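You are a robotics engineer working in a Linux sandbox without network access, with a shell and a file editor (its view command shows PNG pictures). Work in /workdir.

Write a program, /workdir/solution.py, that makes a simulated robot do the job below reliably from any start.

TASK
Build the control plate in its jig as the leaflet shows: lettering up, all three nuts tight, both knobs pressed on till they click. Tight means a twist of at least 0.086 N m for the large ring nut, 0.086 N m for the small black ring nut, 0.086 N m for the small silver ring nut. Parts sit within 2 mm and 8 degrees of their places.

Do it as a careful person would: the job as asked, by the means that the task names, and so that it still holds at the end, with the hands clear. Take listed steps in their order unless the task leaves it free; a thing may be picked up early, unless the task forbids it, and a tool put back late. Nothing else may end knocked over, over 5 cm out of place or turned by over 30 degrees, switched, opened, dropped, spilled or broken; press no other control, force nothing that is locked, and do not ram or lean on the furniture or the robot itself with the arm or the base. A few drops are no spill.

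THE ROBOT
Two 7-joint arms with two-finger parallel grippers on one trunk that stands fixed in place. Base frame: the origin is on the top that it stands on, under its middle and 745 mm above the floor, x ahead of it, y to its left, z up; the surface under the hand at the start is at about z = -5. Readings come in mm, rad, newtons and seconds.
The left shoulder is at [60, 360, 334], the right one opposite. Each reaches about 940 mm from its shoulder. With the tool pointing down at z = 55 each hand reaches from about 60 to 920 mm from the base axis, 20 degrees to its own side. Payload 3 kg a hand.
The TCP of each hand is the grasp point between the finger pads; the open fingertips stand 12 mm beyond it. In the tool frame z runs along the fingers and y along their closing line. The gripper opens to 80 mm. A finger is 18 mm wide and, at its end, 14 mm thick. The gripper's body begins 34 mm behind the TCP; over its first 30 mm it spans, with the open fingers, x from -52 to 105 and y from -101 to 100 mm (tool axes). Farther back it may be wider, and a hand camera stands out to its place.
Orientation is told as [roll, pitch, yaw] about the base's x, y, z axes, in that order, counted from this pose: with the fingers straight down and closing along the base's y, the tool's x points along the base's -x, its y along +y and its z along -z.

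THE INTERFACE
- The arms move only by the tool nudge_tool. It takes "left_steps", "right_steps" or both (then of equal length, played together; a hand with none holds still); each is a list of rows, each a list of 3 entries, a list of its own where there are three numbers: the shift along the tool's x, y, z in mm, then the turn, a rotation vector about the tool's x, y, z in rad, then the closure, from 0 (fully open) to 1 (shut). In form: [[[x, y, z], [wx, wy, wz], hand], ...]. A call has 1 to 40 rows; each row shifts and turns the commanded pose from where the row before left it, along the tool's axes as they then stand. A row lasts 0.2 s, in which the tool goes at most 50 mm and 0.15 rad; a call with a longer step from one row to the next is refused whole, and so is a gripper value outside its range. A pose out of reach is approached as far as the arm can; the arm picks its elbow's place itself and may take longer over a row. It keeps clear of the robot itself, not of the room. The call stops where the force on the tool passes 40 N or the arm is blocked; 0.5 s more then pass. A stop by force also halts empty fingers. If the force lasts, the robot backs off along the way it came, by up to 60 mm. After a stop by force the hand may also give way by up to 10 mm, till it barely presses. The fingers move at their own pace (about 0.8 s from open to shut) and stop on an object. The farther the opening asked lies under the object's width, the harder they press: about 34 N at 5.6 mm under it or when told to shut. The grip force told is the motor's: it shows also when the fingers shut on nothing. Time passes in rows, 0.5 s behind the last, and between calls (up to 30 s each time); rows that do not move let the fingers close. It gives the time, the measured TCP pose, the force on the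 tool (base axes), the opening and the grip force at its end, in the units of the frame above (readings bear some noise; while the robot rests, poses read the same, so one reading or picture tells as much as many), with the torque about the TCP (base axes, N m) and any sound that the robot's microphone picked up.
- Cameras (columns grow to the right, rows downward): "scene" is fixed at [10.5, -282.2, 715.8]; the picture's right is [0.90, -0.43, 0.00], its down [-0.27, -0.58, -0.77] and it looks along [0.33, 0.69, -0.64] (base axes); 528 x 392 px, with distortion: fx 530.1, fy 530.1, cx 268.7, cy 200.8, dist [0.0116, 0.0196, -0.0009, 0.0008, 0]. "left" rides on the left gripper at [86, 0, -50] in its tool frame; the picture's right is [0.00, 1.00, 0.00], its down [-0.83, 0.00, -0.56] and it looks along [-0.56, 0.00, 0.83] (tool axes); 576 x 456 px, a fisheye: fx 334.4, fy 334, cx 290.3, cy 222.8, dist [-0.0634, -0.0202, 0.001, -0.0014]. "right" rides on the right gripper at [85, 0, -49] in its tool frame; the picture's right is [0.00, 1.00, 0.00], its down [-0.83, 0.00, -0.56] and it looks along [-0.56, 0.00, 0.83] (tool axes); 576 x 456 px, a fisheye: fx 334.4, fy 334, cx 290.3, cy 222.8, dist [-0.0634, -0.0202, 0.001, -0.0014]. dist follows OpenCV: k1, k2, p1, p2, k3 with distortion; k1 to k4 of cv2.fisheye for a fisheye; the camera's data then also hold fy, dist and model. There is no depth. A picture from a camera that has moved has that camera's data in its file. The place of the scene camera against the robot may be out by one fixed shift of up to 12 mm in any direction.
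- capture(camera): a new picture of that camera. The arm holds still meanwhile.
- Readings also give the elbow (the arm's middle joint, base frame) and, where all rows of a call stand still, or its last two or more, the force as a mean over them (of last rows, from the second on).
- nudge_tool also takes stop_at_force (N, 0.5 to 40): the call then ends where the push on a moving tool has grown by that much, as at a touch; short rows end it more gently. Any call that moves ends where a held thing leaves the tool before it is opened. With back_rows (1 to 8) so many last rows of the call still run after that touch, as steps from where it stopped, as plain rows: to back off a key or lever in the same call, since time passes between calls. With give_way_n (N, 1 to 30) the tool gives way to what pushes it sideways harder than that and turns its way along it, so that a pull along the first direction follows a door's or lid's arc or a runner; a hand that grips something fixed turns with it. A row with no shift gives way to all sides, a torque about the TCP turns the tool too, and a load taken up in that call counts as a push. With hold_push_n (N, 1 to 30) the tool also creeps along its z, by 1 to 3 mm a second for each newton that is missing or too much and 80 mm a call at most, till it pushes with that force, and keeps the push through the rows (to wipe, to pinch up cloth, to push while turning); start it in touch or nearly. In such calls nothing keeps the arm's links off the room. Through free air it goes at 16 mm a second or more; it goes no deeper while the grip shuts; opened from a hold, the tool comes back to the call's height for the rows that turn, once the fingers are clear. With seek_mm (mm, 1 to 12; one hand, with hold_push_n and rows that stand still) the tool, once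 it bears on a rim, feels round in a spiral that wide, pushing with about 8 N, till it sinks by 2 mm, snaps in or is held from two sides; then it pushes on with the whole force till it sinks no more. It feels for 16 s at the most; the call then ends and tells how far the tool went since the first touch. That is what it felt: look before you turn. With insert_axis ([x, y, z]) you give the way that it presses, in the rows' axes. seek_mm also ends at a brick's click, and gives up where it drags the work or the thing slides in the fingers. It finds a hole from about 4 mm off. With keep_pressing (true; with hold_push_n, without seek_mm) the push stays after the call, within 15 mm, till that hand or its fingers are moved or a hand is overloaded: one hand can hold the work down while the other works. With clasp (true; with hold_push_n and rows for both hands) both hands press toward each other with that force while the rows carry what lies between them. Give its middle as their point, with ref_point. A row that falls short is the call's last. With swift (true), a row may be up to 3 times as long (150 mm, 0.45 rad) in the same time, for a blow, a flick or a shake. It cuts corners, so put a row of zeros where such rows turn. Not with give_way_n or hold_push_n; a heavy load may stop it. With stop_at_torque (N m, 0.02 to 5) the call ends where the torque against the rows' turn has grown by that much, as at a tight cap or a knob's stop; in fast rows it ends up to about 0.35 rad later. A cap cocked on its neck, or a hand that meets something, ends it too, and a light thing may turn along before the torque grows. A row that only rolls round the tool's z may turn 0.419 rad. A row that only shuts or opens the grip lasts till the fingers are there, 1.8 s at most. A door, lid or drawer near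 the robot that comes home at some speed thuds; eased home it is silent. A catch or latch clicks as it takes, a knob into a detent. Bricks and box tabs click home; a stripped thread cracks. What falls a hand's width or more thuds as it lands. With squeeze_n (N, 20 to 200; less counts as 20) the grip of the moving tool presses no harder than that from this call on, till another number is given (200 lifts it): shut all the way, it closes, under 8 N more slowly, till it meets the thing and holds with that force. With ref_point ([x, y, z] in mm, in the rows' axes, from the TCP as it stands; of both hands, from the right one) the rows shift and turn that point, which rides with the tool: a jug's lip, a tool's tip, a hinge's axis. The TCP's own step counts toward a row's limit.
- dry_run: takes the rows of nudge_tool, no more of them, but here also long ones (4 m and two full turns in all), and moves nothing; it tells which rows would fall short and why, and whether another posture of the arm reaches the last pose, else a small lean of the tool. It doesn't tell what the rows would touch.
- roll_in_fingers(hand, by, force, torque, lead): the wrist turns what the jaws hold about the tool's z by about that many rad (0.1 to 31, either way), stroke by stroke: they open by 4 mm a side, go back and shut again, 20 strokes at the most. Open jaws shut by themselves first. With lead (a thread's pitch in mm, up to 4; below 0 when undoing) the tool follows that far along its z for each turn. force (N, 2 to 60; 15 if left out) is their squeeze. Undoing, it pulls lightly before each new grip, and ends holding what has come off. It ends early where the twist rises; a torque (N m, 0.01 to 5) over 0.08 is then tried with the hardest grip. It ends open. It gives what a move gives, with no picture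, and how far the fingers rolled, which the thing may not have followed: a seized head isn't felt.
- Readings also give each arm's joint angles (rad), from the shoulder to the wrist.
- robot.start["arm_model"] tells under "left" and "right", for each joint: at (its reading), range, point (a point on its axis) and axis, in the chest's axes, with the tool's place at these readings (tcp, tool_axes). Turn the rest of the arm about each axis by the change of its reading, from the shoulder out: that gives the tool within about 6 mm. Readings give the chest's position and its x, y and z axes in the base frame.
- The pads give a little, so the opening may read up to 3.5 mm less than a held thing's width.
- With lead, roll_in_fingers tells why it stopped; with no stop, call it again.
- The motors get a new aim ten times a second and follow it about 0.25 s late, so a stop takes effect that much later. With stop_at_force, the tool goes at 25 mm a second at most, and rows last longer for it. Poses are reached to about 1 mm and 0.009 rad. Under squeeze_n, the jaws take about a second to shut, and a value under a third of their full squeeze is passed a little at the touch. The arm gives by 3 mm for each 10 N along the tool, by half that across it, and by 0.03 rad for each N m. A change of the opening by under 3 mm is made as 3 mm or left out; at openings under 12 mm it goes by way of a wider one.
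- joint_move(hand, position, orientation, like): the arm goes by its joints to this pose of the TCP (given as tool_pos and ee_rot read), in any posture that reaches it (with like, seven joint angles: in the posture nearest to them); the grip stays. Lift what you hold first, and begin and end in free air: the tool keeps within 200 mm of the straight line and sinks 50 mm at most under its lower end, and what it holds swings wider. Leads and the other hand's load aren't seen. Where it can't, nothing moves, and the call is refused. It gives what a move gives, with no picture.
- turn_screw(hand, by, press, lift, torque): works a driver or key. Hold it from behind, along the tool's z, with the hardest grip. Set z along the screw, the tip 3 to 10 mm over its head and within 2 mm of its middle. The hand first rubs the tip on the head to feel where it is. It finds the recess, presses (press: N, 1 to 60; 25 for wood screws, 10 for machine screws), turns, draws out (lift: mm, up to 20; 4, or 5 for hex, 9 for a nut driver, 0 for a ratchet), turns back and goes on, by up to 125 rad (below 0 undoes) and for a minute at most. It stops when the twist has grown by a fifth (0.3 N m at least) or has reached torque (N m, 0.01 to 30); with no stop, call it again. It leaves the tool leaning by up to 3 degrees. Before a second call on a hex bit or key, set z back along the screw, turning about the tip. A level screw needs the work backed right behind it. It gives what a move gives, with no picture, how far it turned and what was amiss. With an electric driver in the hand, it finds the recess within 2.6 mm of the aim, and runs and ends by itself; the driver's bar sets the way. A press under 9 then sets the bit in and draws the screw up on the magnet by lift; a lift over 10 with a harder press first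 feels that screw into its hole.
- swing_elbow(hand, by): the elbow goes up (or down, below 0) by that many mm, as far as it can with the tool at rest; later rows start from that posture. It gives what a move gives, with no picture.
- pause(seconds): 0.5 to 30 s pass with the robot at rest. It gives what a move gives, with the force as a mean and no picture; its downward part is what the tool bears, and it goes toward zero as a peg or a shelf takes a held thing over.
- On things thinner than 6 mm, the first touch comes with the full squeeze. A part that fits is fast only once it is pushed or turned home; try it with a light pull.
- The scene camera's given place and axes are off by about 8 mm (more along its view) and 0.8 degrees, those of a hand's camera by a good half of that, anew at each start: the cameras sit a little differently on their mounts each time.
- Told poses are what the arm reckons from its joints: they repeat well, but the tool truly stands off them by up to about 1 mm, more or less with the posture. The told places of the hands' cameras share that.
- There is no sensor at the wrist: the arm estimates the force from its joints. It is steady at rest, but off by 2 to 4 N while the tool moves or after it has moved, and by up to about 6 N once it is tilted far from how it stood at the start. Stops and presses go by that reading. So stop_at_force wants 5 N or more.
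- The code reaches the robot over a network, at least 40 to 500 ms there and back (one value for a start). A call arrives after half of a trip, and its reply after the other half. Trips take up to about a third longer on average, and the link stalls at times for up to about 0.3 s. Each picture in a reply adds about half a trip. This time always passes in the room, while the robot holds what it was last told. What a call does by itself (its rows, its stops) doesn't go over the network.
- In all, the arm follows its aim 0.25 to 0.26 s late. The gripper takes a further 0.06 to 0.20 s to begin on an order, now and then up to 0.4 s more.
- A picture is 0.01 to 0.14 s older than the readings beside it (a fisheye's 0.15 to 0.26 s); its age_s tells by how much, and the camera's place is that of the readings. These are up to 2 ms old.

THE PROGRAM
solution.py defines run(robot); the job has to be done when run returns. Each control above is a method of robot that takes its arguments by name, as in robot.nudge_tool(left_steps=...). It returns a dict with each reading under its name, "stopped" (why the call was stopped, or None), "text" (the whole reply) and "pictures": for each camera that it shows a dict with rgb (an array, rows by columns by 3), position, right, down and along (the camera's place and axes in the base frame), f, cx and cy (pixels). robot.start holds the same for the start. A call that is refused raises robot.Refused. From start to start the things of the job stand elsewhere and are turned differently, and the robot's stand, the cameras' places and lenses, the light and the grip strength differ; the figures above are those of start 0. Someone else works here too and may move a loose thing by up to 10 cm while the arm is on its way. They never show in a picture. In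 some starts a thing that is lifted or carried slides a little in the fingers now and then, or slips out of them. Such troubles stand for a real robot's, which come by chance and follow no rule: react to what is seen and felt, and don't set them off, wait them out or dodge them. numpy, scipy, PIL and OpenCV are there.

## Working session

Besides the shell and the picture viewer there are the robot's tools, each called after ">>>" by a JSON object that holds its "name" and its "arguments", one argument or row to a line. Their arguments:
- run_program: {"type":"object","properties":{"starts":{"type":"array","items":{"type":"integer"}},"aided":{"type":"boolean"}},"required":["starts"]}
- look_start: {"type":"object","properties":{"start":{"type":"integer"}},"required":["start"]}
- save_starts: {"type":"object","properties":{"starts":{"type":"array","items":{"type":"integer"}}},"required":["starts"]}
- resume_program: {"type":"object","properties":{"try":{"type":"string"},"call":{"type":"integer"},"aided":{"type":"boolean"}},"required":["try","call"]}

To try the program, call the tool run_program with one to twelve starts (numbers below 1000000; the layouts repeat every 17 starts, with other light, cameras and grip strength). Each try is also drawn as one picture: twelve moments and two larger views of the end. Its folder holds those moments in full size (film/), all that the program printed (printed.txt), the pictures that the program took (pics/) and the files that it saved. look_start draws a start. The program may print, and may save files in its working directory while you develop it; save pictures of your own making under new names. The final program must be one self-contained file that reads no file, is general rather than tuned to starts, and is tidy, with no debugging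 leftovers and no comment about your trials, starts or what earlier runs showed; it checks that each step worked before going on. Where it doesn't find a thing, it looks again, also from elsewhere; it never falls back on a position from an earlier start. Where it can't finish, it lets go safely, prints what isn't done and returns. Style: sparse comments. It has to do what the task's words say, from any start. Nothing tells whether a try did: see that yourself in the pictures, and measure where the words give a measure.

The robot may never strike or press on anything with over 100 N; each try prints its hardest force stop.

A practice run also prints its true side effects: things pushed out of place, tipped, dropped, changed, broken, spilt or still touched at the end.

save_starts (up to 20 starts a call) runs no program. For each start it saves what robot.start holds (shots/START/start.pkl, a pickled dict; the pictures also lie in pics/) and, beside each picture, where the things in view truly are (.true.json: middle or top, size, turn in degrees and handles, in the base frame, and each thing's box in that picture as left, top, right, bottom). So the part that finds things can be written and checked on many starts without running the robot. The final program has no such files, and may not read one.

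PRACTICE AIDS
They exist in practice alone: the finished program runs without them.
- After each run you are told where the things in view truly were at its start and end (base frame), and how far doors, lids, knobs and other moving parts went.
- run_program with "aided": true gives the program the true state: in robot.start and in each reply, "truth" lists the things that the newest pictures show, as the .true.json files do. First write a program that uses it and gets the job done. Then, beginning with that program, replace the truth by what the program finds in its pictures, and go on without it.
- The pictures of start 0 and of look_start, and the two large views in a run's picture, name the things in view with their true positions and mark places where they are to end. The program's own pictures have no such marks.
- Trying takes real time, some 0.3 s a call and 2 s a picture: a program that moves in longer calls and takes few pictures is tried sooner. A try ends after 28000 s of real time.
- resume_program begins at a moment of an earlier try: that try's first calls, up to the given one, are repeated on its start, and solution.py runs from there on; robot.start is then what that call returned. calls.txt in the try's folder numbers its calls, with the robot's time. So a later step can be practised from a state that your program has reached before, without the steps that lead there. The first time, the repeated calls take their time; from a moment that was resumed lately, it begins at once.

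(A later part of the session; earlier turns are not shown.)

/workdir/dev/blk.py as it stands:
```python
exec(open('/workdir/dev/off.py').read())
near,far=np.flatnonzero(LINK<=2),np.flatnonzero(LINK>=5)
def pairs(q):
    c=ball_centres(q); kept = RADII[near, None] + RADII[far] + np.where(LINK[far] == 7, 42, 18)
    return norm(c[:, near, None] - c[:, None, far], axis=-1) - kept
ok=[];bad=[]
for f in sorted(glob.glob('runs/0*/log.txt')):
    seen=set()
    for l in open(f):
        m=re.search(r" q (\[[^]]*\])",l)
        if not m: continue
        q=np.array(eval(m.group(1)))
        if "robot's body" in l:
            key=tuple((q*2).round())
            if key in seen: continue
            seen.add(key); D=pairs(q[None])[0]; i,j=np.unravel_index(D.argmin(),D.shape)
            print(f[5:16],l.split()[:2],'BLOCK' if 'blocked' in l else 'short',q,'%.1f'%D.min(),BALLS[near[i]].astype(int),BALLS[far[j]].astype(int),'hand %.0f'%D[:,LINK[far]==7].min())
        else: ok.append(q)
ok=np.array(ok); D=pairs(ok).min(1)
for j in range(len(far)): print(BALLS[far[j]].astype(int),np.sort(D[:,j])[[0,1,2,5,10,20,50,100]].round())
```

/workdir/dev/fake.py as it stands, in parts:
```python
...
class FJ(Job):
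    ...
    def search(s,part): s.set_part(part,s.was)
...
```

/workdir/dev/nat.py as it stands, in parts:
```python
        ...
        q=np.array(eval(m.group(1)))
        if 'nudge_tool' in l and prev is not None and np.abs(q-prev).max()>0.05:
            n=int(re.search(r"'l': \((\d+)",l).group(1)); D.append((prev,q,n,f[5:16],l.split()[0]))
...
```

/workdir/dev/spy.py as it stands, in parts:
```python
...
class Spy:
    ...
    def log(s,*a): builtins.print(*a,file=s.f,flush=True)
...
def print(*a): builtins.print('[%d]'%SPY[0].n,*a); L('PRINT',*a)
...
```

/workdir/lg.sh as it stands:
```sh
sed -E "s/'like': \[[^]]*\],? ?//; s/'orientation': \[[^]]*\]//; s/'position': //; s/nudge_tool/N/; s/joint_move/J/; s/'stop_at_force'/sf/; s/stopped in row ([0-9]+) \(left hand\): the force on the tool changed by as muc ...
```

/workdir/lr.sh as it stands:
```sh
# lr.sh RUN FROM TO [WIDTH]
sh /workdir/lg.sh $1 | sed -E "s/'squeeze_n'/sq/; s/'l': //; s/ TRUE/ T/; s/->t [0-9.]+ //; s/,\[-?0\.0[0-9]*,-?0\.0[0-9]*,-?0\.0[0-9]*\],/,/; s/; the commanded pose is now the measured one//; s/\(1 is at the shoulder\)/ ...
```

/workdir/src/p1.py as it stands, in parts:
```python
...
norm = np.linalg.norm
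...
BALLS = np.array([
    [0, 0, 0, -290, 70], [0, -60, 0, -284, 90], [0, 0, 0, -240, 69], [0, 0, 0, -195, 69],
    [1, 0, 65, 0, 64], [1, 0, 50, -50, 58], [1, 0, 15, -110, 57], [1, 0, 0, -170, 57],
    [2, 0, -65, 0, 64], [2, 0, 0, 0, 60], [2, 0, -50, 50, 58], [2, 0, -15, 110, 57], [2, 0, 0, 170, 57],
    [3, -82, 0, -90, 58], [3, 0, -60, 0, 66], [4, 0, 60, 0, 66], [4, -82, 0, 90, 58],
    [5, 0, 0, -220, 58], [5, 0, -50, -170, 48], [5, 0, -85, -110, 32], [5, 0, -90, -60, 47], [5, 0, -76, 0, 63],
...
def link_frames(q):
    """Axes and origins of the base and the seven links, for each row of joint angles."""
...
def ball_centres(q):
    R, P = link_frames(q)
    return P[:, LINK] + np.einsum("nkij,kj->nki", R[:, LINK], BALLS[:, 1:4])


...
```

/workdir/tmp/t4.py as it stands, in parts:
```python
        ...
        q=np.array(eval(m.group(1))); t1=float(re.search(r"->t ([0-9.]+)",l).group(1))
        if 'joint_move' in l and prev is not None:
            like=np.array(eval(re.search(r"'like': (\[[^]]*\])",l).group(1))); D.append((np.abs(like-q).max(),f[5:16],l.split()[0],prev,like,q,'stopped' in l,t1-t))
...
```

>>> {"name": "run_program", "arguments": {
  "starts": [22,24,25,18,15,14],
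  "aided": true
}}

```text
start 22: the program ran to its end; ended at 477 s after 243 calls; force stops 0; side effects: none; picture: runs/030_start22/film.png
truly, at the start (base frame, mm): toggle switch middle [163.0, 619.0, 36.0], turned -83.0 degrees; blue volume pot middle [324.0, 271.0, 32.0], turned 63.0 degrees; green tone pot middle [364.0, 561.0, 5.0], turned 166.0 degrees; brass control plate middle [268.0, 585.0, 18.0], turned -83.0 degrees; large ring nut middle [214.0, 237.0, 20.0], turned -83.0 degrees; small black ring nut middle [220.0, 185.0, 20.0], turned -83.0 degrees; black dome knob middle [302.0, 217.0, 26.0], turned -83.0 degrees; small silver ring nut middle [226.0, 134.0, 20.0], turned -83.0 degrees; cream dome knob middle [309.0, 162.0, 26.0], turned -83.0 degrees; control plate leaflet middle [515.0, 411.0, 128.0], turned -89.0 degrees; double-coil pickup leaflet middle [564.0, -174.0, 128.0], turned -83.0 degrees; alloy jig middle [242.0, 381.0, 19.0], turned -83.0 degrees; black bobbin middle [320.0, 28.0, 15.0], turned -83.0 degrees; bar magnet middle [348.0, -69.0, 18.0], turned -83.0 degrees; control plate work board middle [242.0, 381.0, 10.0], turned -83.0 degrees
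truly, at the end (base frame, mm): toggle switch middle [216.0, 428.0, 35.0], turned -91.0 degrees; blue volume pot middle [239.0, 380.0, 42.0], turned -83.0 degrees; green tone pot middle [268.0, 571.0, 28.0], turned 32.0 degrees; brass control plate middle [268.0, 585.0, 18.0], turned -83.0 degrees; large ring nut middle [214.0, 237.0, 20.0], turned -83.0 degrees; small black ring nut middle [220.0, 185.0, 20.0], turned -83.0 degrees; black dome knob middle [302.0, 217.0, 26.0], turned -83.0 degrees; small silver ring nut middle [226.0, 134.0, 20.0], turned -83.0 degrees; cream dome knob middle [309.0, 162.0, 26.0], turned -83.0 degrees; control plate leaflet middle [515.0, 411.0, 128.0], turned -89.0 degrees; alloy jig middle [242.0, 381.0, 19.0], turned -83.0 degrees; control plate work board middle [242.0, 381.0, 10.0], turned -83.0 degrees; double-coil pickup leaflet middle [564.0, -174.0, 128.0], turned -83.0 degrees; mounting ring middle [287.0, -351.0, 19.0], turned -83.0 degrees
[76] Trying again: the toggle switch did not stay where it was put.
[92] Trying again: the toggle switch is not where it was.
[119] Trying again: a straight move is out of reach.
[200] Trying again: a part slipped in the fingers.
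[241] Stopped: the green pot is nowhere to be seen. Not fitted: green pot, plate, large nut, black nut, silver nut, black knob, cream knob.
[243] real 558 s

start 24: the program ran to its end; ended at 1676 s after 938 calls; force stops 0; side effects: none; picture: runs/030_start24/film.png
truly, at the start (base frame, mm): toggle switch middle [194.0, 629.0, 33.0], turned -87.0 degrees; blue volume pot middle [125.0, 508.0, 15.0], turned 76.0 degrees; green tone pot middle [143.0, 238.0, 15.0], turned 73.0 degrees; brass control plate middle [295.0, 587.0, 15.0], turned -87.0 degrees; large ring nut middle [216.0, 245.0, 17.0], turned -87.0 degrees; small black ring nut middle [218.0, 193.0, 17.0], turned -87.0 degrees; black dome knob middle [302.0, 218.0, 23.0], turned -87.0 degrees; small silver ring nut middle [220.0, 141.0, 17.0], turned -87.0 degrees; cream dome knob middle [304.0, 162.0, 23.0], turned -87.0 degrees; alloy jig middle [254.0, 386.0, 16.0], turned -87.0 degrees; control plate work board middle [254.0, 386.0, 7.0], turned -87.0 degrees; control plate leaflet middle [498.0, 322.0, 125.0], turned -80.0 degrees; double-coil pickup leaflet middle [534.0, -192.0, 125.0], turned -87.0 degrees; bar magnet middle [327.0, -71.0, 15.0], turned -87.0 degrees; black bobbin middle [305.0, 28.0, 12.0], turned -87.0 degrees; steel keeper bar middle [270.0, -73.0, 15.0], turned -87.0 degrees
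truly, at the end (base frame, mm): toggle switch middle [252.0, 438.0, 43.0], turned -91.0 degrees; green tone pot middle [254.0, 334.0, 39.0], turned -88.0 degrees; brass control plate middle [255.0, 386.0, 43.0], turned -87.0 degrees; large ring nut middle [252.0, 438.0, 47.0], turned 11.0 degrees; small black ring nut middle [255.0, 386.0, 50.0], turned 173.0 degrees; black dome knob middle [302.0, 218.0, 23.0], turned -87.0 degrees; small silver ring nut middle [220.0, 141.0, 17.0], turned -87.0 degrees; cream dome knob middle [304.0, 162.0, 23.0], turned -87.0 degrees; control plate leaflet middle [498.0, 322.0, 125.0], turned -80.0 degrees; alloy jig middle [255.0, 386.0, 16.0], turned -88.0 degrees; control plate work board middle [254.0, 386.0, 7.0], turned -87.0 degrees; double-coil pickup leaflet middle [534.0, -192.0, 125.0], turned -87.0 degrees
[277] Trying again: the jig is not where it was.
[338] Trying again: the jig is not where it was.
[399] Trying again: the jig is not where it was.
[458] Trying again: the jig is not where it was.
[597] Trying again: a straight move fell short.
[626] Trying again: a straight move is out of reach.
[737] Trying again: a straight move is out of reach.
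[765] Trying again: a straight move is out of reach.
[779] Trying again: a straight move is out of reach.
[791] Trying again: a straight move is out of reach.
[803] Trying again: a straight move is out of reach.
[815] Trying again: a straight move is out of reach.
[829] Trying again: a straight move is out of reach.
[843] Trying again: a straight move is out of reach.
[855] Trying again: a straight move is out of reach.
[867] Trying again: a straight move is out of reach.
[879] Trying again: a straight move is out of reach.
[891] Trying again: a straight move is out of reach.
[903] Trying again: a straight move is out of reach.
[915] Trying again: a straight move is out of reach.
[915] Stopped: the black nut could not be fitted. Not fitted: black nut, silver nut, black knob, cream knob.
[925] real 1556 s

start 25: the program ran to its end; ended at 2130 s after 1116 calls; force stops 3, the hardest at 47 N; side effects: none; picture: runs/030_start25/film.png
truly, at the start (base frame, mm): toggle switch middle [210.0, 607.0, 35.0], turned -87.0 degrees; green tone pot middle [344.0, 382.0, 31.0], turned -2.0 degrees; brass control plate middle [312.0, 567.0, 17.0], turned -87.0 degrees; large ring nut middle [236.0, 223.0, 19.0], turned -87.0 degrees; small black ring nut middle [239.0, 171.0, 19.0], turned -87.0 degrees; black dome knob middle [322.0, 198.0, 25.0], turned -87.0 degrees; cream dome knob middle [325.0, 142.0, 25.0], turned -87.0 degrees; control plate leaflet middle [538.0, 374.0, 128.0], turned -97.0 degrees; alloy jig middle [273.0, 365.0, 19.0], turned -87.0 degrees; control plate work board middle [273.0, 365.0, 9.0], turned -87.0 degrees; double-coil pickup leaflet middle [559.0, -210.0, 128.0], turned -87.0 degrees; black bobbin middle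 [328.0, 8.0, 15.0], turned -87.0 degrees; bar magnet middle [350.0, -91.0, 18.0], turned -87.0 degrees; cream bobbin middle [258.0, 4.0, 15.0], turned -87.0 degrees; steel keeper bar middle [294.0, -94.0, 18.0], turned -87.0 degrees
truly, at the end (base frame, mm): toggle switch middle [270.0, 417.0, 45.0], turned -90.0 degrees; brass control plate middle [273.0, 365.0, 45.0], turned -86.0 degrees; large ring nut middle [270.0, 417.0, 49.0], turned -129.0 degrees; black dome knob middle [273.0, 365.0, 62.0], turned -88.0 degrees; cream dome knob middle [276.0, 313.0, 62.0], turned -88.0 degrees; control plate leaflet middle [538.0, 374.0, 128.0], turned -97.0 degrees; alloy jig middle [273.0, 365.0, 19.0], turned -87.0 degrees; control plate work board middle [273.0, 365.0, 9.0], turned -87.0 degrees; double-coil pickup leaflet middle [559.0, -210.0, 128.0], turned -87.0 degrees
[74] Trying again: the blue pot is not where it was.
[80] Trying again: the blue pot is not where it was.
[86] Trying again: a straight move is out of reach.
[101] Trying again: a straight move is out of reach.
[129] Trying again: a straight move is out of reach.
[139] Trying again: the hand cannot get at the blue pot.
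[146] Trying again: a straight move is out of reach.
[160] Trying again: a straight move is out of reach.
[170] Trying again: the hand cannot get at the blue pot.
[243] Trying again: a straight move is out of reach.
[441] Trying again: a straight move fell short.
[460] Trying again: a straight move fell short.
[477] Trying again: a straight move fell short.
[496] Trying again: a straight move fell short.
[685] Trying again: a straight move fell short.
[702] Trying again: a straight move fell short.
[719] Trying again: a straight move fell short.
[886] Trying again: a straight move fell short.
[901] Trying again: a straight move fell short.
[1110] Trying again: a straight move fell short.
[1115] real 2118 s

start 18: the program ran to its end; ended at 702 s after 542 calls; force stops 0; side effects: none; picture: runs/030_start18/film.png
truly, at the start (base frame, mm): toggle switch middle [206.0, 583.0, 39.0], turned -87.0 degrees; blue volume pot middle [136.0, 514.0, 21.0], turned -28.0 degrees; green tone pot middle [351.0, 293.0, 35.0], turned 13.0 degrees; brass control plate middle [309.0, 542.0, 21.0], turned -87.0 degrees; large ring nut middle [233.0, 198.0, 23.0], turned -87.0 degrees; small black ring nut middle [236.0, 147.0, 23.0], turned -87.0 degrees; black dome knob middle [320.0, 173.0, 29.0], turned -87.0 degrees; small silver ring nut middle [239.0, 95.0, 23.0], turned -87.0 degrees; cream dome knob middle [323.0, 117.0, 29.0], turned -87.0 degrees; control plate leaflet middle [557.0, 340.0, 131.0], turned -85.0 degrees; double-coil pickup leaflet middle [556.0, -234.0, 131.0], turned -87.0 degrees; black bobbin middle [325.0, -17.0, 18.0], turned -87.0 degrees; alloy jig middle [270.0, 341.0, 22.0], turned -87.0 degrees; control plate work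 board middle [270.0, 341.0, 13.0], turned -87.0 degrees; bar magnet middle [348.0, -116.0, 21.0], turned -87.0 degrees; cream bobbin middle [255.0, -21.0, 18.0], turned -87.0 degrees
truly, at the end (base frame, mm): toggle switch middle [280.0, 403.0, 49.0], turned -88.0 degrees; blue volume pot middle [278.0, 351.0, 45.0], turned -88.0 degrees; green tone pot middle [280.0, 300.0, 45.0], turned -88.0 degrees; brass control plate middle [282.0, 352.0, 49.0], turned -88.0 degrees; large ring nut middle [280.0, 403.0, 55.0], turned 166.0 degrees; small black ring nut middle [243.0, 157.0, 23.0], turned -88.0 degrees; black dome knob middle [327.0, 182.0, 29.0], turned -88.0 degrees; small silver ring nut middle [245.0, 105.0, 23.0], turned -88.0 degrees; cream dome knob middle [329.0, 126.0, 29.0], turned -88.0 degrees; control plate leaflet middle [557.0, 340.0, 131.0], turned -85.0 degrees; alloy jig middle [282.0, 351.0, 22.0], turned -88.0 degrees; control plate work board middle [281.0, 351.0, 13.0], turned -88.0 degrees; double-coil pickup leaflet middle [556.0, -234.0, 131.0], turned -87.0 degrees; pickup base plate middle [303.0, -248.0, 37.0], turned -87.0 degrees
[256] Trying again: a straight move fell short.
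[283] Trying again: a straight move fell short.
[314] Trying again: a straight move fell short.
[348] Trying again: a straight move fell short.
[379] Trying again: a straight move fell short.
[410] Trying again: a straight move is out of reach.
[425] Trying again: a straight move fell short.
[494] Trying again: the jig is not where it was.
[502] Trying again: the jig is not where it was.
[510] Trying again: the jig is not where it was.
[517] Trying again: the jig is not where it was.
[523] Trying again: the jig is not where it was.
[529] Trying again: the jig is not where it was.
[535] Trying again: the jig is not where it was.
[535] Stopped: the large nut could not be fitted. Not fitted: large nut, black nut, silver nut, black knob, cream knob.
[542] real 656 s

start 15: the program ran to its end; ended at 1435 s after 844 calls; force stops 0; side effects: none; picture: runs/030_start15/film.png
truly, at the start (base frame, mm): toggle switch middle [217.0, 617.0, 40.0], turned -90.0 degrees; blue volume pot middle [195.0, 415.0, 36.0], turned 52.0 degrees; green tone pot middle [398.0, 427.0, 22.0], turned 10.0 degrees; brass control plate middle [317.0, 570.0, 22.0], turned -90.0 degrees; large ring nut middle [219.0, 232.0, 24.0], turned -90.0 degrees; small black ring nut middle [219.0, 180.0, 24.0], turned -90.0 degrees; black dome knob middle [304.0, 201.0, 30.0], turned -90.0 degrees; small silver ring nut middle [219.0, 128.0, 24.0], turned -90.0 degrees; cream dome knob middle [304.0, 145.0, 30.0], turned -90.0 degrees; alloy jig middle [265.0, 371.0, 23.0], turned -90.0 degrees; control plate leaflet middle [539.0, 426.0, 132.0], turned -91.0 degrees; control plate work board middle [265.0, 371.0, 14.0], turned -90.0 degrees; double-coil pickup leaflet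 middle [515.0, -220.0, 132.0], turned -90.0 degrees; black bobbin middle [298.0, 11.0, 19.0], turned -90.0 degrees; bar magnet middle [314.0, -89.0, 22.0], turned -90.0 degrees
truly, at the end (base frame, mm): toggle switch middle [266.0, 423.0, 50.0], turned -92.0 degrees; blue volume pot middle [262.0, 372.0, 46.0], turned -91.0 degrees; green tone pot middle [262.0, 319.0, 46.0], turned -90.0 degrees; brass control plate middle [266.0, 372.0, 50.0], turned -90.0 degrees; large ring nut middle [266.0, 423.0, 54.0], turned -19.0 degrees; small black ring nut middle [265.0, 372.0, 56.0], turned -153.0 degrees; black dome knob middle [304.0, 201.0, 30.0], turned -90.0 degrees; small silver ring nut middle [219.0, 128.0, 24.0], turned -90.0 degrees; cream dome knob middle [304.0, 145.0, 30.0], turned -90.0 degrees; control plate leaflet middle [539.0, 426.0, 132.0], turned -91.0 degrees; alloy jig middle [265.0, 371.0, 23.0], turned -90.0 degrees; control plate work board middle [265.0, 371.0, 14.0], turned -90.0 degrees; double-coil pickup leaflet middle [515.0, -220.0, 132.0], turned -90.0 degrees
[70] Trying again: the blue pot is not where it was.
[79] Trying again: the blue pot is not where it was.
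[88] Trying again: the blue pot is not where it was.
[156] Trying again: the blue pot does not go into its place.
[378] Trying again: a straight move is out of reach.
[406] Trying again: a straight move is out of reach.
[507] Trying again: a straight move fell short.
[530] Trying again: a straight move is out of reach.
[563] Trying again: a straight move is out of reach.
[591] Trying again: a straight move fell short.
[608] Trying again: a straight move is out of reach.
[620] Trying again: a straight move is out of reach.
[633] Trying again: a straight move is out of reach.
[648] Trying again: a straight move fell short.
[676] Trying again: a straight move is out of reach.
[690] Trying again: a straight move is out of reach.
[712] Trying again: a straight move fell short.
[739] Trying again: a straight move is out of reach.
[751] Trying again: a straight move is out of reach.
[831] Trying again: a straight move fell short.
[831] Stopped: the black nut could not be fitted. Not fitted: black nut, silver nut, black knob, cream knob.
[839] real 1326 s

start 14: the program ran to its end; ended at 1204 s after 728 calls; force stops 0; side effects: none; picture: runs/030_start14/film.png
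truly, at the start (base frame, mm): toggle switch middle [223.0, 553.0, 37.0], turned -90.0 degrees; blue volume pot middle [402.0, 499.0, 19.0], turned 123.0 degrees; green tone pot middle [364.0, 145.0, 33.0], turned 97.0 degrees; brass control plate middle [323.0, 507.0, 19.0], turned -90.0 degrees; large ring nut middle [225.0, 168.0, 21.0], turned -90.0 degrees; small black ring nut middle [225.0, 116.0, 21.0], turned -90.0 degrees; black dome knob middle [310.0, 138.0, 27.0], turned -90.0 degrees; small silver ring nut middle [225.0, 64.0, 21.0], turned -90.0 degrees; cream dome knob middle [310.0, 82.0, 27.0], turned -90.0 degrees; alloy jig middle [271.0, 308.0, 20.0], turned -90.0 degrees; control plate work board middle [271.0, 308.0, 11.0], turned -90.0 degrees; control plate leaflet middle [570.0, 294.0, 129.0], turned -94.0 degrees; black bobbin middle [304.0, -52.0, 16.0], turned -90.0 degrees; double-coil pickup leaflet middle [521.0, -284.0, 129.0], turned -90.0 degrees
truly, at the end (base frame, mm): toggle switch middle [274.0, 362.0, 47.0], turned -94.0 degrees; green tone pot middle [270.0, 259.0, 43.0], turned -91.0 degrees; brass control plate middle [274.0, 311.0, 47.0], turned -91.0 degrees; large ring nut middle [274.0, 362.0, 51.0], turned -106.0 degrees; small black ring nut middle [274.0, 310.0, 55.0], turned 155.0 degrees; black dome knob middle [311.0, 139.0, 27.0], turned -91.0 degrees; small silver ring nut middle [226.0, 66.0, 21.0], turned -91.0 degrees; cream dome knob middle [311.0, 83.0, 27.0], turned -91.0 degrees; control plate leaflet middle [570.0, 294.0, 129.0], turned -94.0 degrees; alloy jig middle [274.0, 310.0, 20.0], turned -91.0 degrees; double-coil pickup leaflet middle [521.0, -284.0, 129.0], turned -90.0 degrees; control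 plate work board middle [273.0, 310.0, 11.0], turned -91.0 degrees
[218] Trying again: the fingers met something beside the large nut.
[334] Trying again: a straight move fell short.
[580] Trying again: a straight move fell short.
[660] Trying again: the jig is not where it was.
[719] Stopped: the hand cannot get at the black nut. Not fitted: black nut, silver nut, black knob, cream knob.
[726] real 1144 s
```

```bash
cd /workdir && cat > lq.sh <<'E'
# compact log: lq.sh RUN FROM TO [WIDTH]
sh /workdir/lr.sh $1 $2 $3 900 | sed -E "s/J \{\[[^]]*\],\}/J/; s/ T -?[0-9.]+ w/ w/; s/left hand //g; s/would fall short: row [0-9,]* //; s/the arm would //; s/no clear posture reaches the last pose from here/no posture/; s/it does with the tool turned by/turn/; s/ rad about the base axes//; s/ TRUE.*//; s/ T \[.*//" | cut -c1-${4:-260}
E
sh lq.sh 030_start14 200 219; echo ...; sh lq.sh 030_start14 312 336
```

```text
200 N {sq: 200,(2,[0,0,0],[0,0,0],0.39)} p [272.1,263.1,51.8] [-0.002,0.002,1.562] F [0.7,0.1,1.9] w 48.5 0.0 q [-0.01,0.27,0.69,2.78,2.27,-0.22,-0.06]
202 N {sf: 12,(6,[0.0,-0.0,-20.0],0.39)} p [272.6,263.0,72.1] [-0.002,0.0,1.562] F [0.6,1.4,-0.3] w 48.5 0.0 q [-0.26,0.24,0.9,2.76,2.43,-0.29,-0.26]
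   ## jig [-0.3,-0.7,0.1,0.0,-0.0,0.1] 0.84
   ## over_seat plate score 0.87 proud 0.1
   ## seen plate c203 0.87 [272.7 306.9  45.3] yaw -90.1 tilt 0.6
   ## BUILT plate
   ## PLAN large nut cost 9.5 w 18.3 dare 0 [ 0.  0. 13.] (227 167 30 y-165 l0) (274 358 60 y-135 l0) True [-52.   0.  37.] tilt 0
205 N {sf: 12,(8,[0.0,-0.1,-30.6],0.39)} p [272.2,263.0,102.0] [-0.003,0.0,1.56] F [-0.1,0.2,1.3] w 48.5 0.1 q [-0.59,0.18,1.17,2.73,2.67,-0.37,-0.57]
206 N {sq: 200,(2,[0,0,0],[0,0,0],0.61)} p [272.3,262.9,102.1] [-0.002,0.0,1.562] F [0.0,0.5,1.1] w 31.4 0.1 q [-0.59,0.18,1.17,2.73,2.67,-0.38,-0.57]
207 J p [255.5,213.6,102.2] [0.004,-0.002,2.478] F [1.1,0.7,-0.2] w 31.4 0.1 q [-0.26,0.19,1.03,2.69,2.71,-0.39,0.51]
208 J p [226.9,166.8,102.6] [0.0,-0.002,-2.888] F [1.3,1.5,0.4] w 31.4 0.1 q [0.06,0.2,0.92,2.65,2.73,-0.4,1.6]
210 N {sf: 12,(14,[0.1,0.0,52.1],0.61)} p [227.5,166.7,51.0] [0.0,-0.005,-2.89] F [-0.2,-0.5,1.6] w 31.4 0.0 q [0.46,0.32,0.59,2.67,2.43,-0.26,1.97]
211 J p [227.6,166.7,51.3] [0.0,-0.002,-2.89] F [0.1,-0.4,1.7] w 31.4 0.0 q [0.55,0.31,0.47,2.65,2.57,-0.25,1.8]
   ## seen large nut c212 0.89 [225.  166.2  17.2] yaw -90.4 tilt 0.0
214 N {sf: 12,(1,[-2.5,-0.1,0.7],0.61)} p [224.6,166.5,49.6] [-0.002,-0.003,-2.89] F [0.4,-1.2,1.9] w 31.4 0.0 q [0.57,0.31,0.46,2.65,2.57,-0.25,1.82]
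216 N {sf: 7,(20,[0.1,0.2,23.2],0.61)} p [225.2,165.9,25.6] [0.0,-0.003,-2.89] F [1.4,-0.2,0.3] w 31.4 0.1 q [0.75,0.37,0.3,2.64,2.51,-0.18,1.9]
218 N {sf: 12,(6,[-0.1,-0.1,-24.0],0.61)} p [225.0,166.6,50.1] [-0.002,-0.002,-2.89] F [1.2,-0.3,0.5] w 31.4 0.0 q [0.56,0.31,0.46,2.66,2.57,-0.25,1.82]
   ## PRINT Trying again: the fingers met something beside the large nut.
...
312 N {sf: 12,(4,[-0.1,0.1,0.1],[0.001,-0.001,-0.463],0.61)} p [311.1,362.2,97.6] [0.002,0.002,3.063] F [-0.4,-1.4,0.7] w 31.7 0.1 q [-2.0,-0.39,1.75,2.76,-2.21,-0.49,-1.18]
313 J p [311.1,362.3,97.5] [0.0,0.002,3.061] F [0.0,-0.8,1.9] w 31.7 0.0 q [-2.04,-0.35,1.8,2.74,-2.28,-0.46,-1.1]
315 N {sf: 12,(4,[-15.0,-1.2,-0.2],[0.001,-0.001,-0.444],0.61)} p [295.6,362.0,98.2] [0.003,0.002,-2.777] F [0.6,1.0,-0.1] w 31.7 0.1 q [-1.93,-0.37,1.66,2.81,-2.2,-0.47,-0.77]
316 J p [295.8,362.1,98.1] [0.004,0.002,-2.78] F [0.4,0.7,0.4] w 31.7 0.1 q [-1.96,-0.32,1.72,2.79,-2.29,-0.44,-0.68]
317 J p [296.0,362.2,98.2] [0.004,0.002,-2.778] F [-0.1,1.0,0.9] w 31.7 0.1 q [-1.98,-0.3,1.74,2.78,-2.33,-0.43,-0.63]
319 N {sf: 12,(6,[-19.0,-11.4,0.2],[0.002,-0.001,-0.421],0.61)} p [273.0,361.9,98.1] [-0.005,-0.002,-2.354] F [1.9,0.7,0.3] w 31.7 0.0 q [-1.83,-0.34,1.56,2.87,-2.25,-0.43,-0.33]
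320 J p [273.2,361.7,98.1] [-0.004,-0.002,-2.358] F [1.2,0.5,0.3] w 31.7 0.0 q [-1.84,-0.31,1.57,2.86,-2.29,-0.41,-0.28]
321 J p [273.3,361.8,98.1] [-0.004,0.0,-2.358] F [1.4,1.0,1.0] w 31.7 0.0 q [-1.87,-0.26,1.62,2.84,-2.4,-0.39,-0.16]
323 N {sf: 12,(4,[0.3,0.1,12.1],0.61)} p [273.5,362.2,86.2] [0.003,0.0,-2.358] F [1.0,1.1,2.1] w 31.7 0.1 q [-2.03,-0.25,1.76,2.86,-2.32,-0.34,-0.26]
324 J p [273.7,362.5,86.2] [0.003,0.0,-2.356] F [1.3,0.7,2.6] w 31.7 0.1 q [-2.09,-0.22,1.84,2.84,-2.41,-0.32,-0.16]
   ## jig [-2.4,-1.0,-0.5,-0.0,0.0,-0.0] 0.84
   ## over_seat large nut score 0.83 proud 5.6
   ## seen large nut c325 0.83 [272.6 360.8  52.2] yaw -90.5 tilt 0.4
327 N {sf: 12,(1,[-1.7,0.4,-1.1],0.61)} p [272.4,360.5,87.2] [0.003,0.0,-2.356] F [1.3,1.1,1.8] w 31.7 0.0 q [-2.06,-0.22,1.82,2.84,-2.42,-0.32,-0.14]
329 N {sf: 7,(19,[0.1,-0.0,22.0],0.61)} p [272.3,360.6,64.6] [0.002,0.0,-2.356] F [1.8,-0.3,1.9] w 31.7 0.2 q [-2.39,-0.23,2.1,2.88,-2.19,-0.24,-0.43]
330 N {sq: 25,(2,[0,0,0],[0,0,0],1.0)} p [272.3,360.5,64.6] [0.002,0.0,-2.356] F [1.8,-0.6,2.3] w 17.8 23.3 q [-2.39,-0.23,2.1,2.88,-2.19,-0.24,-0.43]
331 N {'hold_push_n': 4,'ref_point': [0,0,0],(11,[0,0,0],[0.0,0.0,2.2],1.0)} p [272.9,361.0,64.2] [0.0,0.002,1.723] F [1.1,2.2,4.6] w 17.8 23.0 q [-2.81,-0.19,2.64,2.78,-2.69,-0.22,-2.02]
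332 N {sq: 200,(2,[0,0,0],[0,0,0],0.61)} p [272.9,361.1,64.3] [0.0,0.002,1.719] F [-0.2,0.4,0.2] w 32.0 0.0 q [-2.81,-0.19,2.64,2.78,-2.69,-0.22,-2.02]
334 N {sf: 12,(9,[0.001,-0.001,-1.103],0.61)} p [272.7,360.8,62.9] [0.004,-0.004,2.696] F [1.1,0.7,0.2] w 32.0 0.1 q [-2.43,-0.24,2.14,2.87,-2.2,-0.25,-1.65] stops so far: 1 stopped in row 9 (left hand): the arm was blocked (arm near the robot's body)
   ## PRINT Trying again: a straight move fell short.
335 N {sq: 200,(2,[0,0,0],[0,0,0],0.61)} p [272.7,360.8,62.9] [0.004,-0.002,2.696] F [1.2,0.9,0.1] w 32.0 0.0 q [-2.43,-0.23,2.14,2.87,-2.2,-0.25,-1.65] stops so far: 1
336 J p [272.8,360.8,62.9] [0.004,-0.002,2.696] F [1.3,0.7,0.2] w 32.0 0.1 q [-2.43,-0.23,2.14,2.87,-2.2,-0.25,-1.65] stops so far: 1
```

```bash
cd /workdir && python3 dev/blk.py | grep -a "^030" | sed "s/'nudge_tool'/N/; s/'joint_move'/J/; s/  */ /g" | cut -c1-200; grep -ah "blocked" runs/030*/log.txt | grep -ao "blocked.*" | cut -c1-70 | sort | uniq -c
```

```text
030_start14 ['334', N] BLOCK [-2.43 -0.24 2.14 2.87 -2.2 -0.25 -1.65] -3.5 [ 2 0 -65 0 64] [ 5 0 -90 -60 47] hand 50
030_start14 ['375', J] BLOCK [-2.3 -0.24 1.99 2.86 -2.04 -0.24 -1.78] -12.7 [ 2 0 -65 0 64] [ 5 0 -90 -60 47] hand 78
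030_start14 ['580', N] BLOCK [-2.1 -0.41 1.8 2.83 -1.7 -0.4 -1.22] -16.7 [ 2 0 -65 0 64] [ 5 0 -90 -60 47] hand 102
030_start15 ['507', N] BLOCK [-2.42 -0.21 2.08 2.88 -2.27 -0.24 -1.27] -3.4 [ 2 0 -65 0 64] [ 5 0 -90 -60 47] hand 41
030_start15 ['591', N] BLOCK [-2.43 -0.21 2.09 2.88 -2.26 -0.24 -0.75] -3.9 [ 2 0 -65 0 64] [ 5 0 -90 -60 47] hand 44
030_start15 ['831', N] BLOCK [-2.15 -0.24 1.82 2.86 -2.23 -0.28 -0.94] -2.1 [ 2 0 -65 0 64] [ 5 0 -90 -60 47] hand 56
030_start18 ['256', N] BLOCK [-2.49 -0.23 2.05 2.87 -2.24 -0.26 -1.58] -2.9 [ 2 0 -65 0 64] [ 5 0 -90 -60 47] hand 49
030_start18 ['283', N] BLOCK [-2.54 -0.23 2.11 2.87 -2.24 -0.24 -1.86] -1.7 [ 2 0 -65 0 64] [ 5 0 -90 -60 47] hand 32
030_start18 ['348', N] BLOCK [-2.54 -0.23 2.09 2.88 -2.23 -0.25 -1.7 ] -5.9 [ 2 0 -65 0 64] [ 5 0 -90 -60 47] hand 41
030_start18 ['451', 'roll_in_fingers'] BLOCK [-2.4 -0.29 1.96 2.86 -2.03 -0.3 -2.02] -13.7 [ 2 0 -65 0 64] [ 5 0 -90 -60 47] hand 57
030_start25 ['104', N] short [-1.84 -0.53 1.69 2.92 0.18 1.27 -0.56] 5.2 [ 0 0 0 -195 69] [ 7 0 -72 -60 31] hand 5
030_start25 ['163', N] short [-0.54 0. 0.12 2.91 -0.33 1.31 -0.08] 5.2 [ 0 0 0 -195 69] [ 7 0 -72 -60 31] hand 5
030_start25 ['441', N] BLOCK [ 0.53 0.26 -1.07 2.86 -2.16 -0.27 -0.65] -4.5 [ 1 0 65 0 64] [ 5 0 -90 -60 47] hand 49
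030_start25 ['460', N] BLOCK [ 0.45 0.25 -1. 2.87 -2.14 -0.25 -0.73] -7.0 [ 1 0 65 0 64] [ 5 0 -90 -60 47] hand 50
030_start25 ['496', N] BLOCK [ 0.43 0.24 -0.98 2.87 -2.16 -0.23 -0.8 ] -5.3 [ 1 0 65 0 64] [ 5 0 -90 -60 47] hand 55
030_start25 ['886', N] BLOCK [ 0.96 0.26 -1.03 2.86 -2.12 -0.26 -0.71] -5.8 [ 1 0 65 0 64] [ 5 0 -90 -60 47] hand 53
     25 blocked (arm near the robot's body); the commanded pose is now the mea
     36 blocked; the commanded pose is now the measured one fingers rolled: 3.
```

```bash
cd /workdir && for r in 14 15 18 24 25; do echo == $r; sh lq.sh 030_start$r 0 2000 400 | grep -a roll_in | sed -E "s/roll_in_fingers \{'by': //; s/,'force.*\} p/ p/; s/stops so far: [0-9]+//; s/ \[-?0\.0[0-9]*,-?0\.0[0-9]*,/ [/" | cut -c1-220 | head -14; done
```

```text
== 14
374 16.0 p [303.9,367.2,69.6] [2.733] F [-0.3,1.0,0.5] w 29.0 0.0 q [-2.3,-0.24,1.99,2.86,-2.05,-0.24,-1.78]  stopped: the arm was blocked fingers rolled: 3.316 strokes: 2
424 16.0 p [346.2,372.2,79.7] [0.001,0.131,-2.901] F [0.0,-0.1,1.1] w 28.7 0.0 q [-2.1,-0.38,1.8,2.84,-1.76,-0.38,-1.36]  stopped: the arm was blocked fingers rolled: 3.665 strokes: 2
446 16.0 p [347.5,374.9,80.4] [0.0,0.136,-2.904] F [1.1,0.0,1.3] w 28.7 0.1 q [-2.11,-0.36,1.8,2.84,-1.76,-0.36,-1.37]  stopped: the arm was blocked fingers rolled: 3.665 strokes: 2
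468 16.0 p [343.7,372.3,78.1] [-0.007,0.122,-2.93] F [0.3,-1.3,0.9] w 28.4 0.0 q [-2.1,-0.39,1.8,2.84,-1.76,-0.39,-1.38]  stopped: the arm was blocked fingers rolled: 3.665 strokes: 2
491 16.0 p [351.3,371.0,80.5] [0.005,0.14,-2.894] F [0.3,-0.2,0.1] w 28.4 0.2 q [-2.08,-0.41,1.79,2.83,-1.72,-0.41,-1.38]  stopped: the arm was blocked fingers rolled: 3.665 strokes: 2
514 16.0 p [347.0,375.2,78.0] [0.019,0.127,-2.756] F [0.1,-0.7,-2.0] w 28.4 0.0 q [-2.13,-0.39,1.82,2.84,-1.74,-0.39,-1.24]  stopped: the arm was blocked fingers rolled: 3.491 strokes: 2
536 16.0 p [349.7,374.1,79.4] [0.012,0.138,-2.835] F [0.5,0.2,1.2] w 28.4 0.1 q [-2.12,-0.37,1.82,2.84,-1.74,-0.37,-1.32]  stopped: the arm was blocked fingers rolled: 3.491 strokes: 2
557 16.0 p [345.7,374.9,77.5] [-0.004,0.129,-2.897] F [-0.1,-0.5,-0.1] w 28.4 0.0 q [-2.13,-0.38,1.82,2.84,-1.75,-0.37,-1.37]  stopped: the arm was blocked fingers rolled: 3.491 strokes: 2
578 16.0 p [352.0,374.5,78.8] [0.03,0.136,-2.705] F [0.0,-0.8,0.6] w 28.4 0.1 q [-2.11,-0.41,1.8,2.83,-1.7,-0.41,-1.22]  stopped: the arm was blocked fingers rolled: 3.491 strokes: 2
599 16.0 p [352.3,378.0,79.9] [-0.018,0.154,-3.021] F [-0.5,0.2,1.2] w 29.0 0.1 q [-2.18,-0.3,1.86,2.84,-1.75,-0.3,-1.53]  stopped: the arm was blocked fingers rolled: 3.491 strokes: 2
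622 13.174 p [275.6,363.0,60.8] [2.581] F [0.0,1.3,0.6] w 28.4 0.1 q [-2.69,-0.21,2.47,2.8,-2.5,-0.21,-1.41]  fingers rolled: 1.117 strokes: 3 stopped: the twist at the wrist rose to the torque asked for
623 1.5 p [275.7,363.3,60.6] [2.505] F [1.0,0.1,2.5] w 28.4 0.0 q [-2.69,-0.22,2.47,2.8,-2.5,-0.21,-1.48]  fingers rolled: 0.035 strokes: 2 stopped: the twist at the wrist rose to the torque asked for
== 15
368 16.0 p [265.9,423.2,67.0] [0.752] F [-0.7,0.5,0.3] w 28.5 0.1 q [-1.3,0.33,1.31,2.93,1.94,-0.34,-1.22] fingers rolled: 16.005 strokes: 6
396 16.0 p [265.9,422.4,64.0] [0.75] F [-0.2,1.7,0.3] w 29.9 0.1 q [-1.26,0.33,1.27,2.93,1.92,-0.33,-1.19] fingers rolled: 16.005 strokes: 6
422 13.634 p [266.4,422.9,64.3] [-2.873] F [-0.8,1.1,0.6] w 28.5 0.0 q [-1.07,0.25,1.05,2.86,2.18,-0.27,1.18] fingers rolled: 1.658 strokes: 3 stopped: the twist at the wrist rose to the torque asked for
423 1.5 p [266.8,423.2,64.2] [-2.958] F [0.3,1.5,0.8] w 28.8 0.0 q [-1.08,0.26,1.06,2.87,2.17,-0.27,1.12] fingers rolled: 0.035 strokes: 2 stopped: the twist at the wrist rose to the torque asked for
803 16.0 p [306.8,380.0,73.6] [2.966] F [1.0,1.4,0.4] w 24.2 0.0 q [-2.31,-0.23,1.95,2.86,-2.06,-0.25,-1.58]  stopped: the arm was blocked fingers rolled: 3.316 strokes: 2
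827 16.0 p [298.7,383.3,74.3] [2.936] F [-0.3,2.0,-1.4] w 23.0 0.0 q [-2.29,-0.22,1.92,2.86,-2.13,-0.24,-1.55]  stopped: the arm was blocked fingers rolled: 3.316 strokes: 2
== 18
451 16.0 p [296.4,396.7,68.4] [2.628] F [0.7,0.3,0.6] w 49.0 0.0 q [-2.4,-0.29,1.96,2.86,-2.03,-0.3,-2.02]  stopped: the arm was blocked (arm near the robot's body) fingers rolled: 3.316 strokes: 2
476 16.0 p [330.7,416.7,82.6] [-0.015,0.103,-2.859] F [1.0,0.5,0.7] w 28.8 0.1 q [-2.19,-0.45,1.74,2.84,-1.8,-0.46,-1.42]  stopped: the arm was blocked fingers rolled: 3.491 strokes: 2
== 24
585 16.0 p [251.8,437.1,61.1] [1.276] F [1.5,0.3,0.3] w 28.4 0.0 q [-1.4,0.33,1.33,2.98,1.81,-0.32,-0.63] fingers rolled: 16.005 strokes: 6
614 16.0 p [251.7,437.8,61.2] [1.277] F [4.3,-0.8,1.1] w 29.3 0.0 q [-1.42,0.34,1.35,3.0,1.76,-0.33,-0.58] fingers rolled: 16.005 strokes: 6
644 14.662 p [252.2,437.6,57.8] [-2.948] F [2.6,1.0,-1.5] w 29.6 0.0 q [-1.02,0.21,0.96,2.92,2.08,-0.2,1.18] fingers rolled: 1.902 strokes: 3 stopped: the twist at the wrist rose to the torque asked for
645 1.5 p [252.4,437.8,57.7] [-3.033] F [1.5,0.7,-0.7] w 28.7 0.0 q [-1.03,0.21,0.98,2.93,2.05,-0.2,1.12] fingers rolled: 0.035 strokes: 2 stopped: the twist at the wrist rose to the torque asked for
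752 16.0 p [253.9,386.2,58.1] [2.613] F [1.4,1.5,1.3] w 23.5 0.0 q [0.07,0.18,-0.4,2.84,-2.65,-0.16,-1.35] fingers rolled: 8.901 strokes: 9
== 25
509 16.0 p [296.8,435.1,69.8] [-2.641] F [-0.6,-1.4,-0.3] w 29.1 0.0 q [0.56,0.23,-1.15,2.86,-2.01,-0.24,-1.18] ,the hardest at 47 N stopped: the arm was blocked fingers rolled: 3.665 strokes: 2
526 16.0 p [292.5,428.1,67.8] [-2.632] F [-1.2,-1.0,-0.6] w 28.8 0.0 q [0.59,0.27,-1.16,2.86,-2.0,-0.28,-1.16] ,the hardest at 47 N stopped: the arm was blocked fingers rolled: 3.665 strokes: 2
543 16.0 p [293.8,428.4,66.7] [-2.639] F [-0.9,-0.8,-1.2] w 28.5 0.1 q [0.59,0.28,-1.16,2.86,-1.99,-0.28,-1.17] ,the hardest at 47 N stopped: the arm was blocked fingers rolled: 3.665 strokes: 2
560 16.0 p [300.4,430.8,66.8] [-2.631] F [0.4,-0.8,0.1] w 28.6 0.1 q [0.56,0.26,-1.13,2.86,-1.96,-0.25,-1.2] ,the hardest at 47 N stopped: the arm was blocked fingers rolled: 3.665 strokes: 2
578 16.0 p [299.4,432.3,68.7] [-2.649] F [0.2,-1.1,-0.3] w 29.0 0.2 q [0.59,0.26,-1.17,2.86,-1.98,-0.25,-1.2] ,the hardest at 47 N stopped: the arm was blocked fingers rolled: 3.665 strokes: 2
594 16.0 p [300.6,436.1,67.3] [-2.648] F [-0.5,-2.0,-0.1] w 29.1 0.1 q [0.51,0.24,-1.11,2.87,-1.95,-0.23,-1.26] ,the hardest at 47 N stopped: the arm was blocked fingers rolled: 3.665 strokes: 2
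610 15.479 p [297.0,430.6,67.3] [-2.636] F [-0.5,-0.5,-0.2] w 28.8 0.1 q [0.56,0.26,-1.14,2.86,-1.98,-0.26,-1.19] ,the hardest at 47 N stopped: the arm was blocked fingers rolled: 3.665 strokes: 2
626 11.116 p [270.1,416.4,61.0] [2.77] F [0.0,-1.0,-0.2] w 28.5 0.0 q [0.04,0.21,-0.47,2.76,-2.67,-0.21,-1.25] ,the hardest at 47 N fingers rolled: 1.117 strokes: 3 stopped: the twist at the wrist rose to the torque aske
627 1.5 p [270.0,416.7,60.9] [2.701] F [0.5,-1.4,0.3] w 28.5 0.1 q [0.02,0.21,-0.44,2.76,-2.69,-0.21,-1.3] ,the hardest at 47 N fingers rolled: 0.035 strokes: 2 stopped: the twist at the wrist rose to the torque asked fo
730 16.0 p [307.7,371.3,68.7] [-2.896] F [-0.2,-1.7,-0.3] w 23.8 0.1 q [0.82,0.24,-1.14,2.86,-2.0,-0.24,-1.19] ,the hardest at 47 N stopped: the arm was blocked fingers rolled: 3.665 strokes: 2
743 16.0 p [307.1,374.0,70.1] [-2.899] F [-0.7,-0.9,-0.6] w 24.2 0.0 q [0.8,0.23,-1.15,2.87,-2.02,-0.24,-1.19] ,the hardest at 47 N stopped: the arm was blocked fingers rolled: 3.665 strokes: 2
754 16.0 p [308.1,376.3,68.8] [-2.92] F [-0.6,-1.7,-0.1] w 24.2 0.0 q [0.78,0.23,-1.14,2.87,-2.0,-0.24,-1.24] ,the hardest at 47 N stopped: the arm was blocked fingers rolled: 3.665 strokes: 2
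765 16.0 p [311.0,374.3,69.0] [-2.902] F [-0.3,-0.3,-0.3] w 23.8 0.0 q [0.8,0.23,-1.14,2.86,-1.99,-0.23,-1.22] ,the hardest at 47 N stopped: the arm was blocked fingers rolled: 3.665 strokes: 2
776 16.0 p [310.9,372.4,67.9] [-2.878] F [-1.0,-0.5,-0.8] w 22.9 0.1 q [0.81,0.25,-1.14,2.86,-1.97,-0.24,-1.2] ,the hardest at 47 N stopped: the arm was blocked fingers rolled: 3.665 strokes: 2
```

```bash
cd /workdir && cat > tmp/c.py <<'E'
exec(open('/workdir/dev/blk.py').read().split('ok=[]')[0])
B=[];OK=[]
for f in sorted(glob.glob('runs/0*/log.txt')):
    prev=None
    for l in open(f):
        m=re.search(r" q (\[[^]]*\])",l)
        if not m: continue
        q=np.array(eval(m.group(1)))
        if 'blocked' in l: B.append(q); prev=q
        elif prev is None or np.abs(q-prev).max()>.15: OK.append(q)
B=np.array(B);OK=np.array(OK)
k=[i for i in range(len(far)) if BALLS[far[i]].tolist()==[5,0,-90,-60,47]][0]
B=B[(pairs(B).min(1).argmin(1)==k)&(pairs(B).min((1,2))<5)]; OK=OK[pairs(OK).min(1)[:,k]<15]
def loc(Q):
    R,P=link_frames(Q); c=ball_centres(Q)[:,near]; i=pairs(Q)[:,:,k].argmin(1); return np.einsum('nj,nji->ni',c[np.arange(len(Q)),i]-P[:,5],R[:,5]),BALLS[near[i],0]
LB,WB=loc(B);LO,WO=loc(OK)
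o=np.lexsort((B[:,4],WB))
for i in o[::2]: print(int(WB[i]),B[i,[1,3,4]],LB[i].round(),pairs(B[i][None]).min().round(1))
from scipy.optimize import least_squares
r=least_squares(lambda x:np.r_[norm(LB-x[:3],axis=1)-x[3]-82+7,.02*(x[:3]-[0,-90,-60])],[0,-90,-60,47.],loss='soft_l1'); x=r.x; print(x,np.percentile(r.fun[:-3],[0,10,50,90,100]),np.sort(norm(LO-x[:3],axis=1)-x[3]-82)[:30].round())
E
python3 tmp/c.py
```

```text
1 [ 0.19  2.89 -2.37] [-116. -141.  -83.] -0.4
1 [ 0.19  2.89 -2.36] [-114. -143.  -83.] -1.2
1 [ 0.19  2.89 -2.36] [-114. -143.  -83.] -1.2
1 [ 0.19  2.89 -2.35] [-112. -146.  -83.] -2.0
1 [ 0.19  2.89 -2.35] [-113. -143.  -83.] -2.0
1 [ 0.19  2.89 -2.35] [-111. -147.  -83.] -1.9
1 [ 0.19  2.89 -2.35] [-112. -146.  -83.] -2.0
1 [ 0.24  2.88 -2.23] [ -95. -161.  -84.] -8.0
1 [ 0.24  2.88 -2.22] [ -93. -162.  -84.] -8.6
1 [ 0.24  2.88 -2.22] [ -92. -164.  -85.] -8.4
1 [ 0.23  2.88 -2.22] [ -92. -165.  -85.] -8.2
1 [ 0.24  2.88 -2.21] [ -91. -164.  -85.] -9.2
1 [ 0.24  2.88 -2.2 ] [ -88. -166.  -85.] -9.5
1 [ 0.24  2.88 -2.19] [ -86. -168.  -85.] -10.1
1 [ 0.23  2.88 -2.19] [ -83. -174.  -86.] -7.9
1 [ 0.24  2.88 -2.17] [ -78. -179.  -86.] -7.8
1 [ 0.24  2.87 -2.16] [ -78. -182.  -87.] -5.3
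1 [ 0.25  2.88 -2.13] [ -72. -181.  -86.] -10.6
1 [ 0.28  2.86 -2.1 ] [ -70. -186.  -88.] -7.1
1 [ 0.26  2.87 -2.02] [ -58. -182.  -86.] -16.8
1 [ 0.27  2.86 -2.  ] [ -56. -186.  -87.] -14.7
1 [ 0.23  2.87 -2.  ] [ -54. -184.  -86.] -17.5
1 [ 0.26  2.86 -2.  ] [ -56. -187.  -87.] -14.3
1 [ 0.26  2.87 -2.  ] [ -54. -184.  -86.] -17.2
1 [ 0.23  2.86 -1.99] [ -54. -187.  -87.] -14.7
1 [ 0.26  2.86 -1.98] [ -53. -186.  -87.] -15.8
1 [ 0.25  2.86 -1.97] [ -50. -188.  -87.] -15.6
1 [ 0.24  2.86 -1.97] [ -49. -189.  -87.] -15.3
1 [ 0.25  2.87 -1.97] [ -48. -186.  -86.] -18.2
1 [ 0.25  2.86 -1.96] [ -48. -189.  -87.] -15.7
1 [ 0.02  2.88 -1.86] [ -20. -195.  -86.] -19.4
2 [-0.21  2.88 -2.27] [ -97. -165.  -85.] -3.4
2 [-0.21  2.88 -2.26] [ -96. -167.  -85.] -3.9
2 [-0.23  2.87 -2.24] [ -94. -172.  -87.] -1.7
2 [-0.24  2.86 -2.23] [-103. -159.  -86.] -2.1
2 [-0.23  2.88 -2.23] [ -91. -169.  -85.] -5.9
2 [-0.24  2.87 -2.2 ] [ -86. -177.  -87.] -3.5
2 [-0.23  2.86 -2.06] [ -69. -180.  -87.] -12.3
2 [-0.24  2.86 -2.04] [ -63. -184.  -87.] -12.7
2 [-0.4   2.85 -1.86] [ -37. -190.  -87.] -18.8
2 [-0.45  2.84 -1.8 ] [ -33. -191.  -88.] -18.7
2 [-0.36  2.84 -1.76] [ -22. -194.  -88.] -19.1
2 [-0.38  2.84 -1.75] [ -19. -195.  -88.] -18.9
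2 [-0.39  2.84 -1.74] [ -17. -195.  -88.] -19.1
2 [-0.53  2.84 -1.72] [ -12. -196.  -88.] -19.0
2 [-0.41  2.83 -1.7 ] [ -11. -198.  -89.] -16.7
2 [-0.39  2.83 -1.69] [  -9. -198.  -89.] -16.8
[ -20.09   -44.823 -504.915  367.955] [-0.699 -0.316  0.009  0.345  1.731] [-9. -9. -9. -9. -9. -9. -8. -8. -8. -8. -8. -8. -8. -8. -8. -8. -8. -8. -8. -8. -8. -8. -8. -8. -8. -8. -8. -8. -8. -8.]
```

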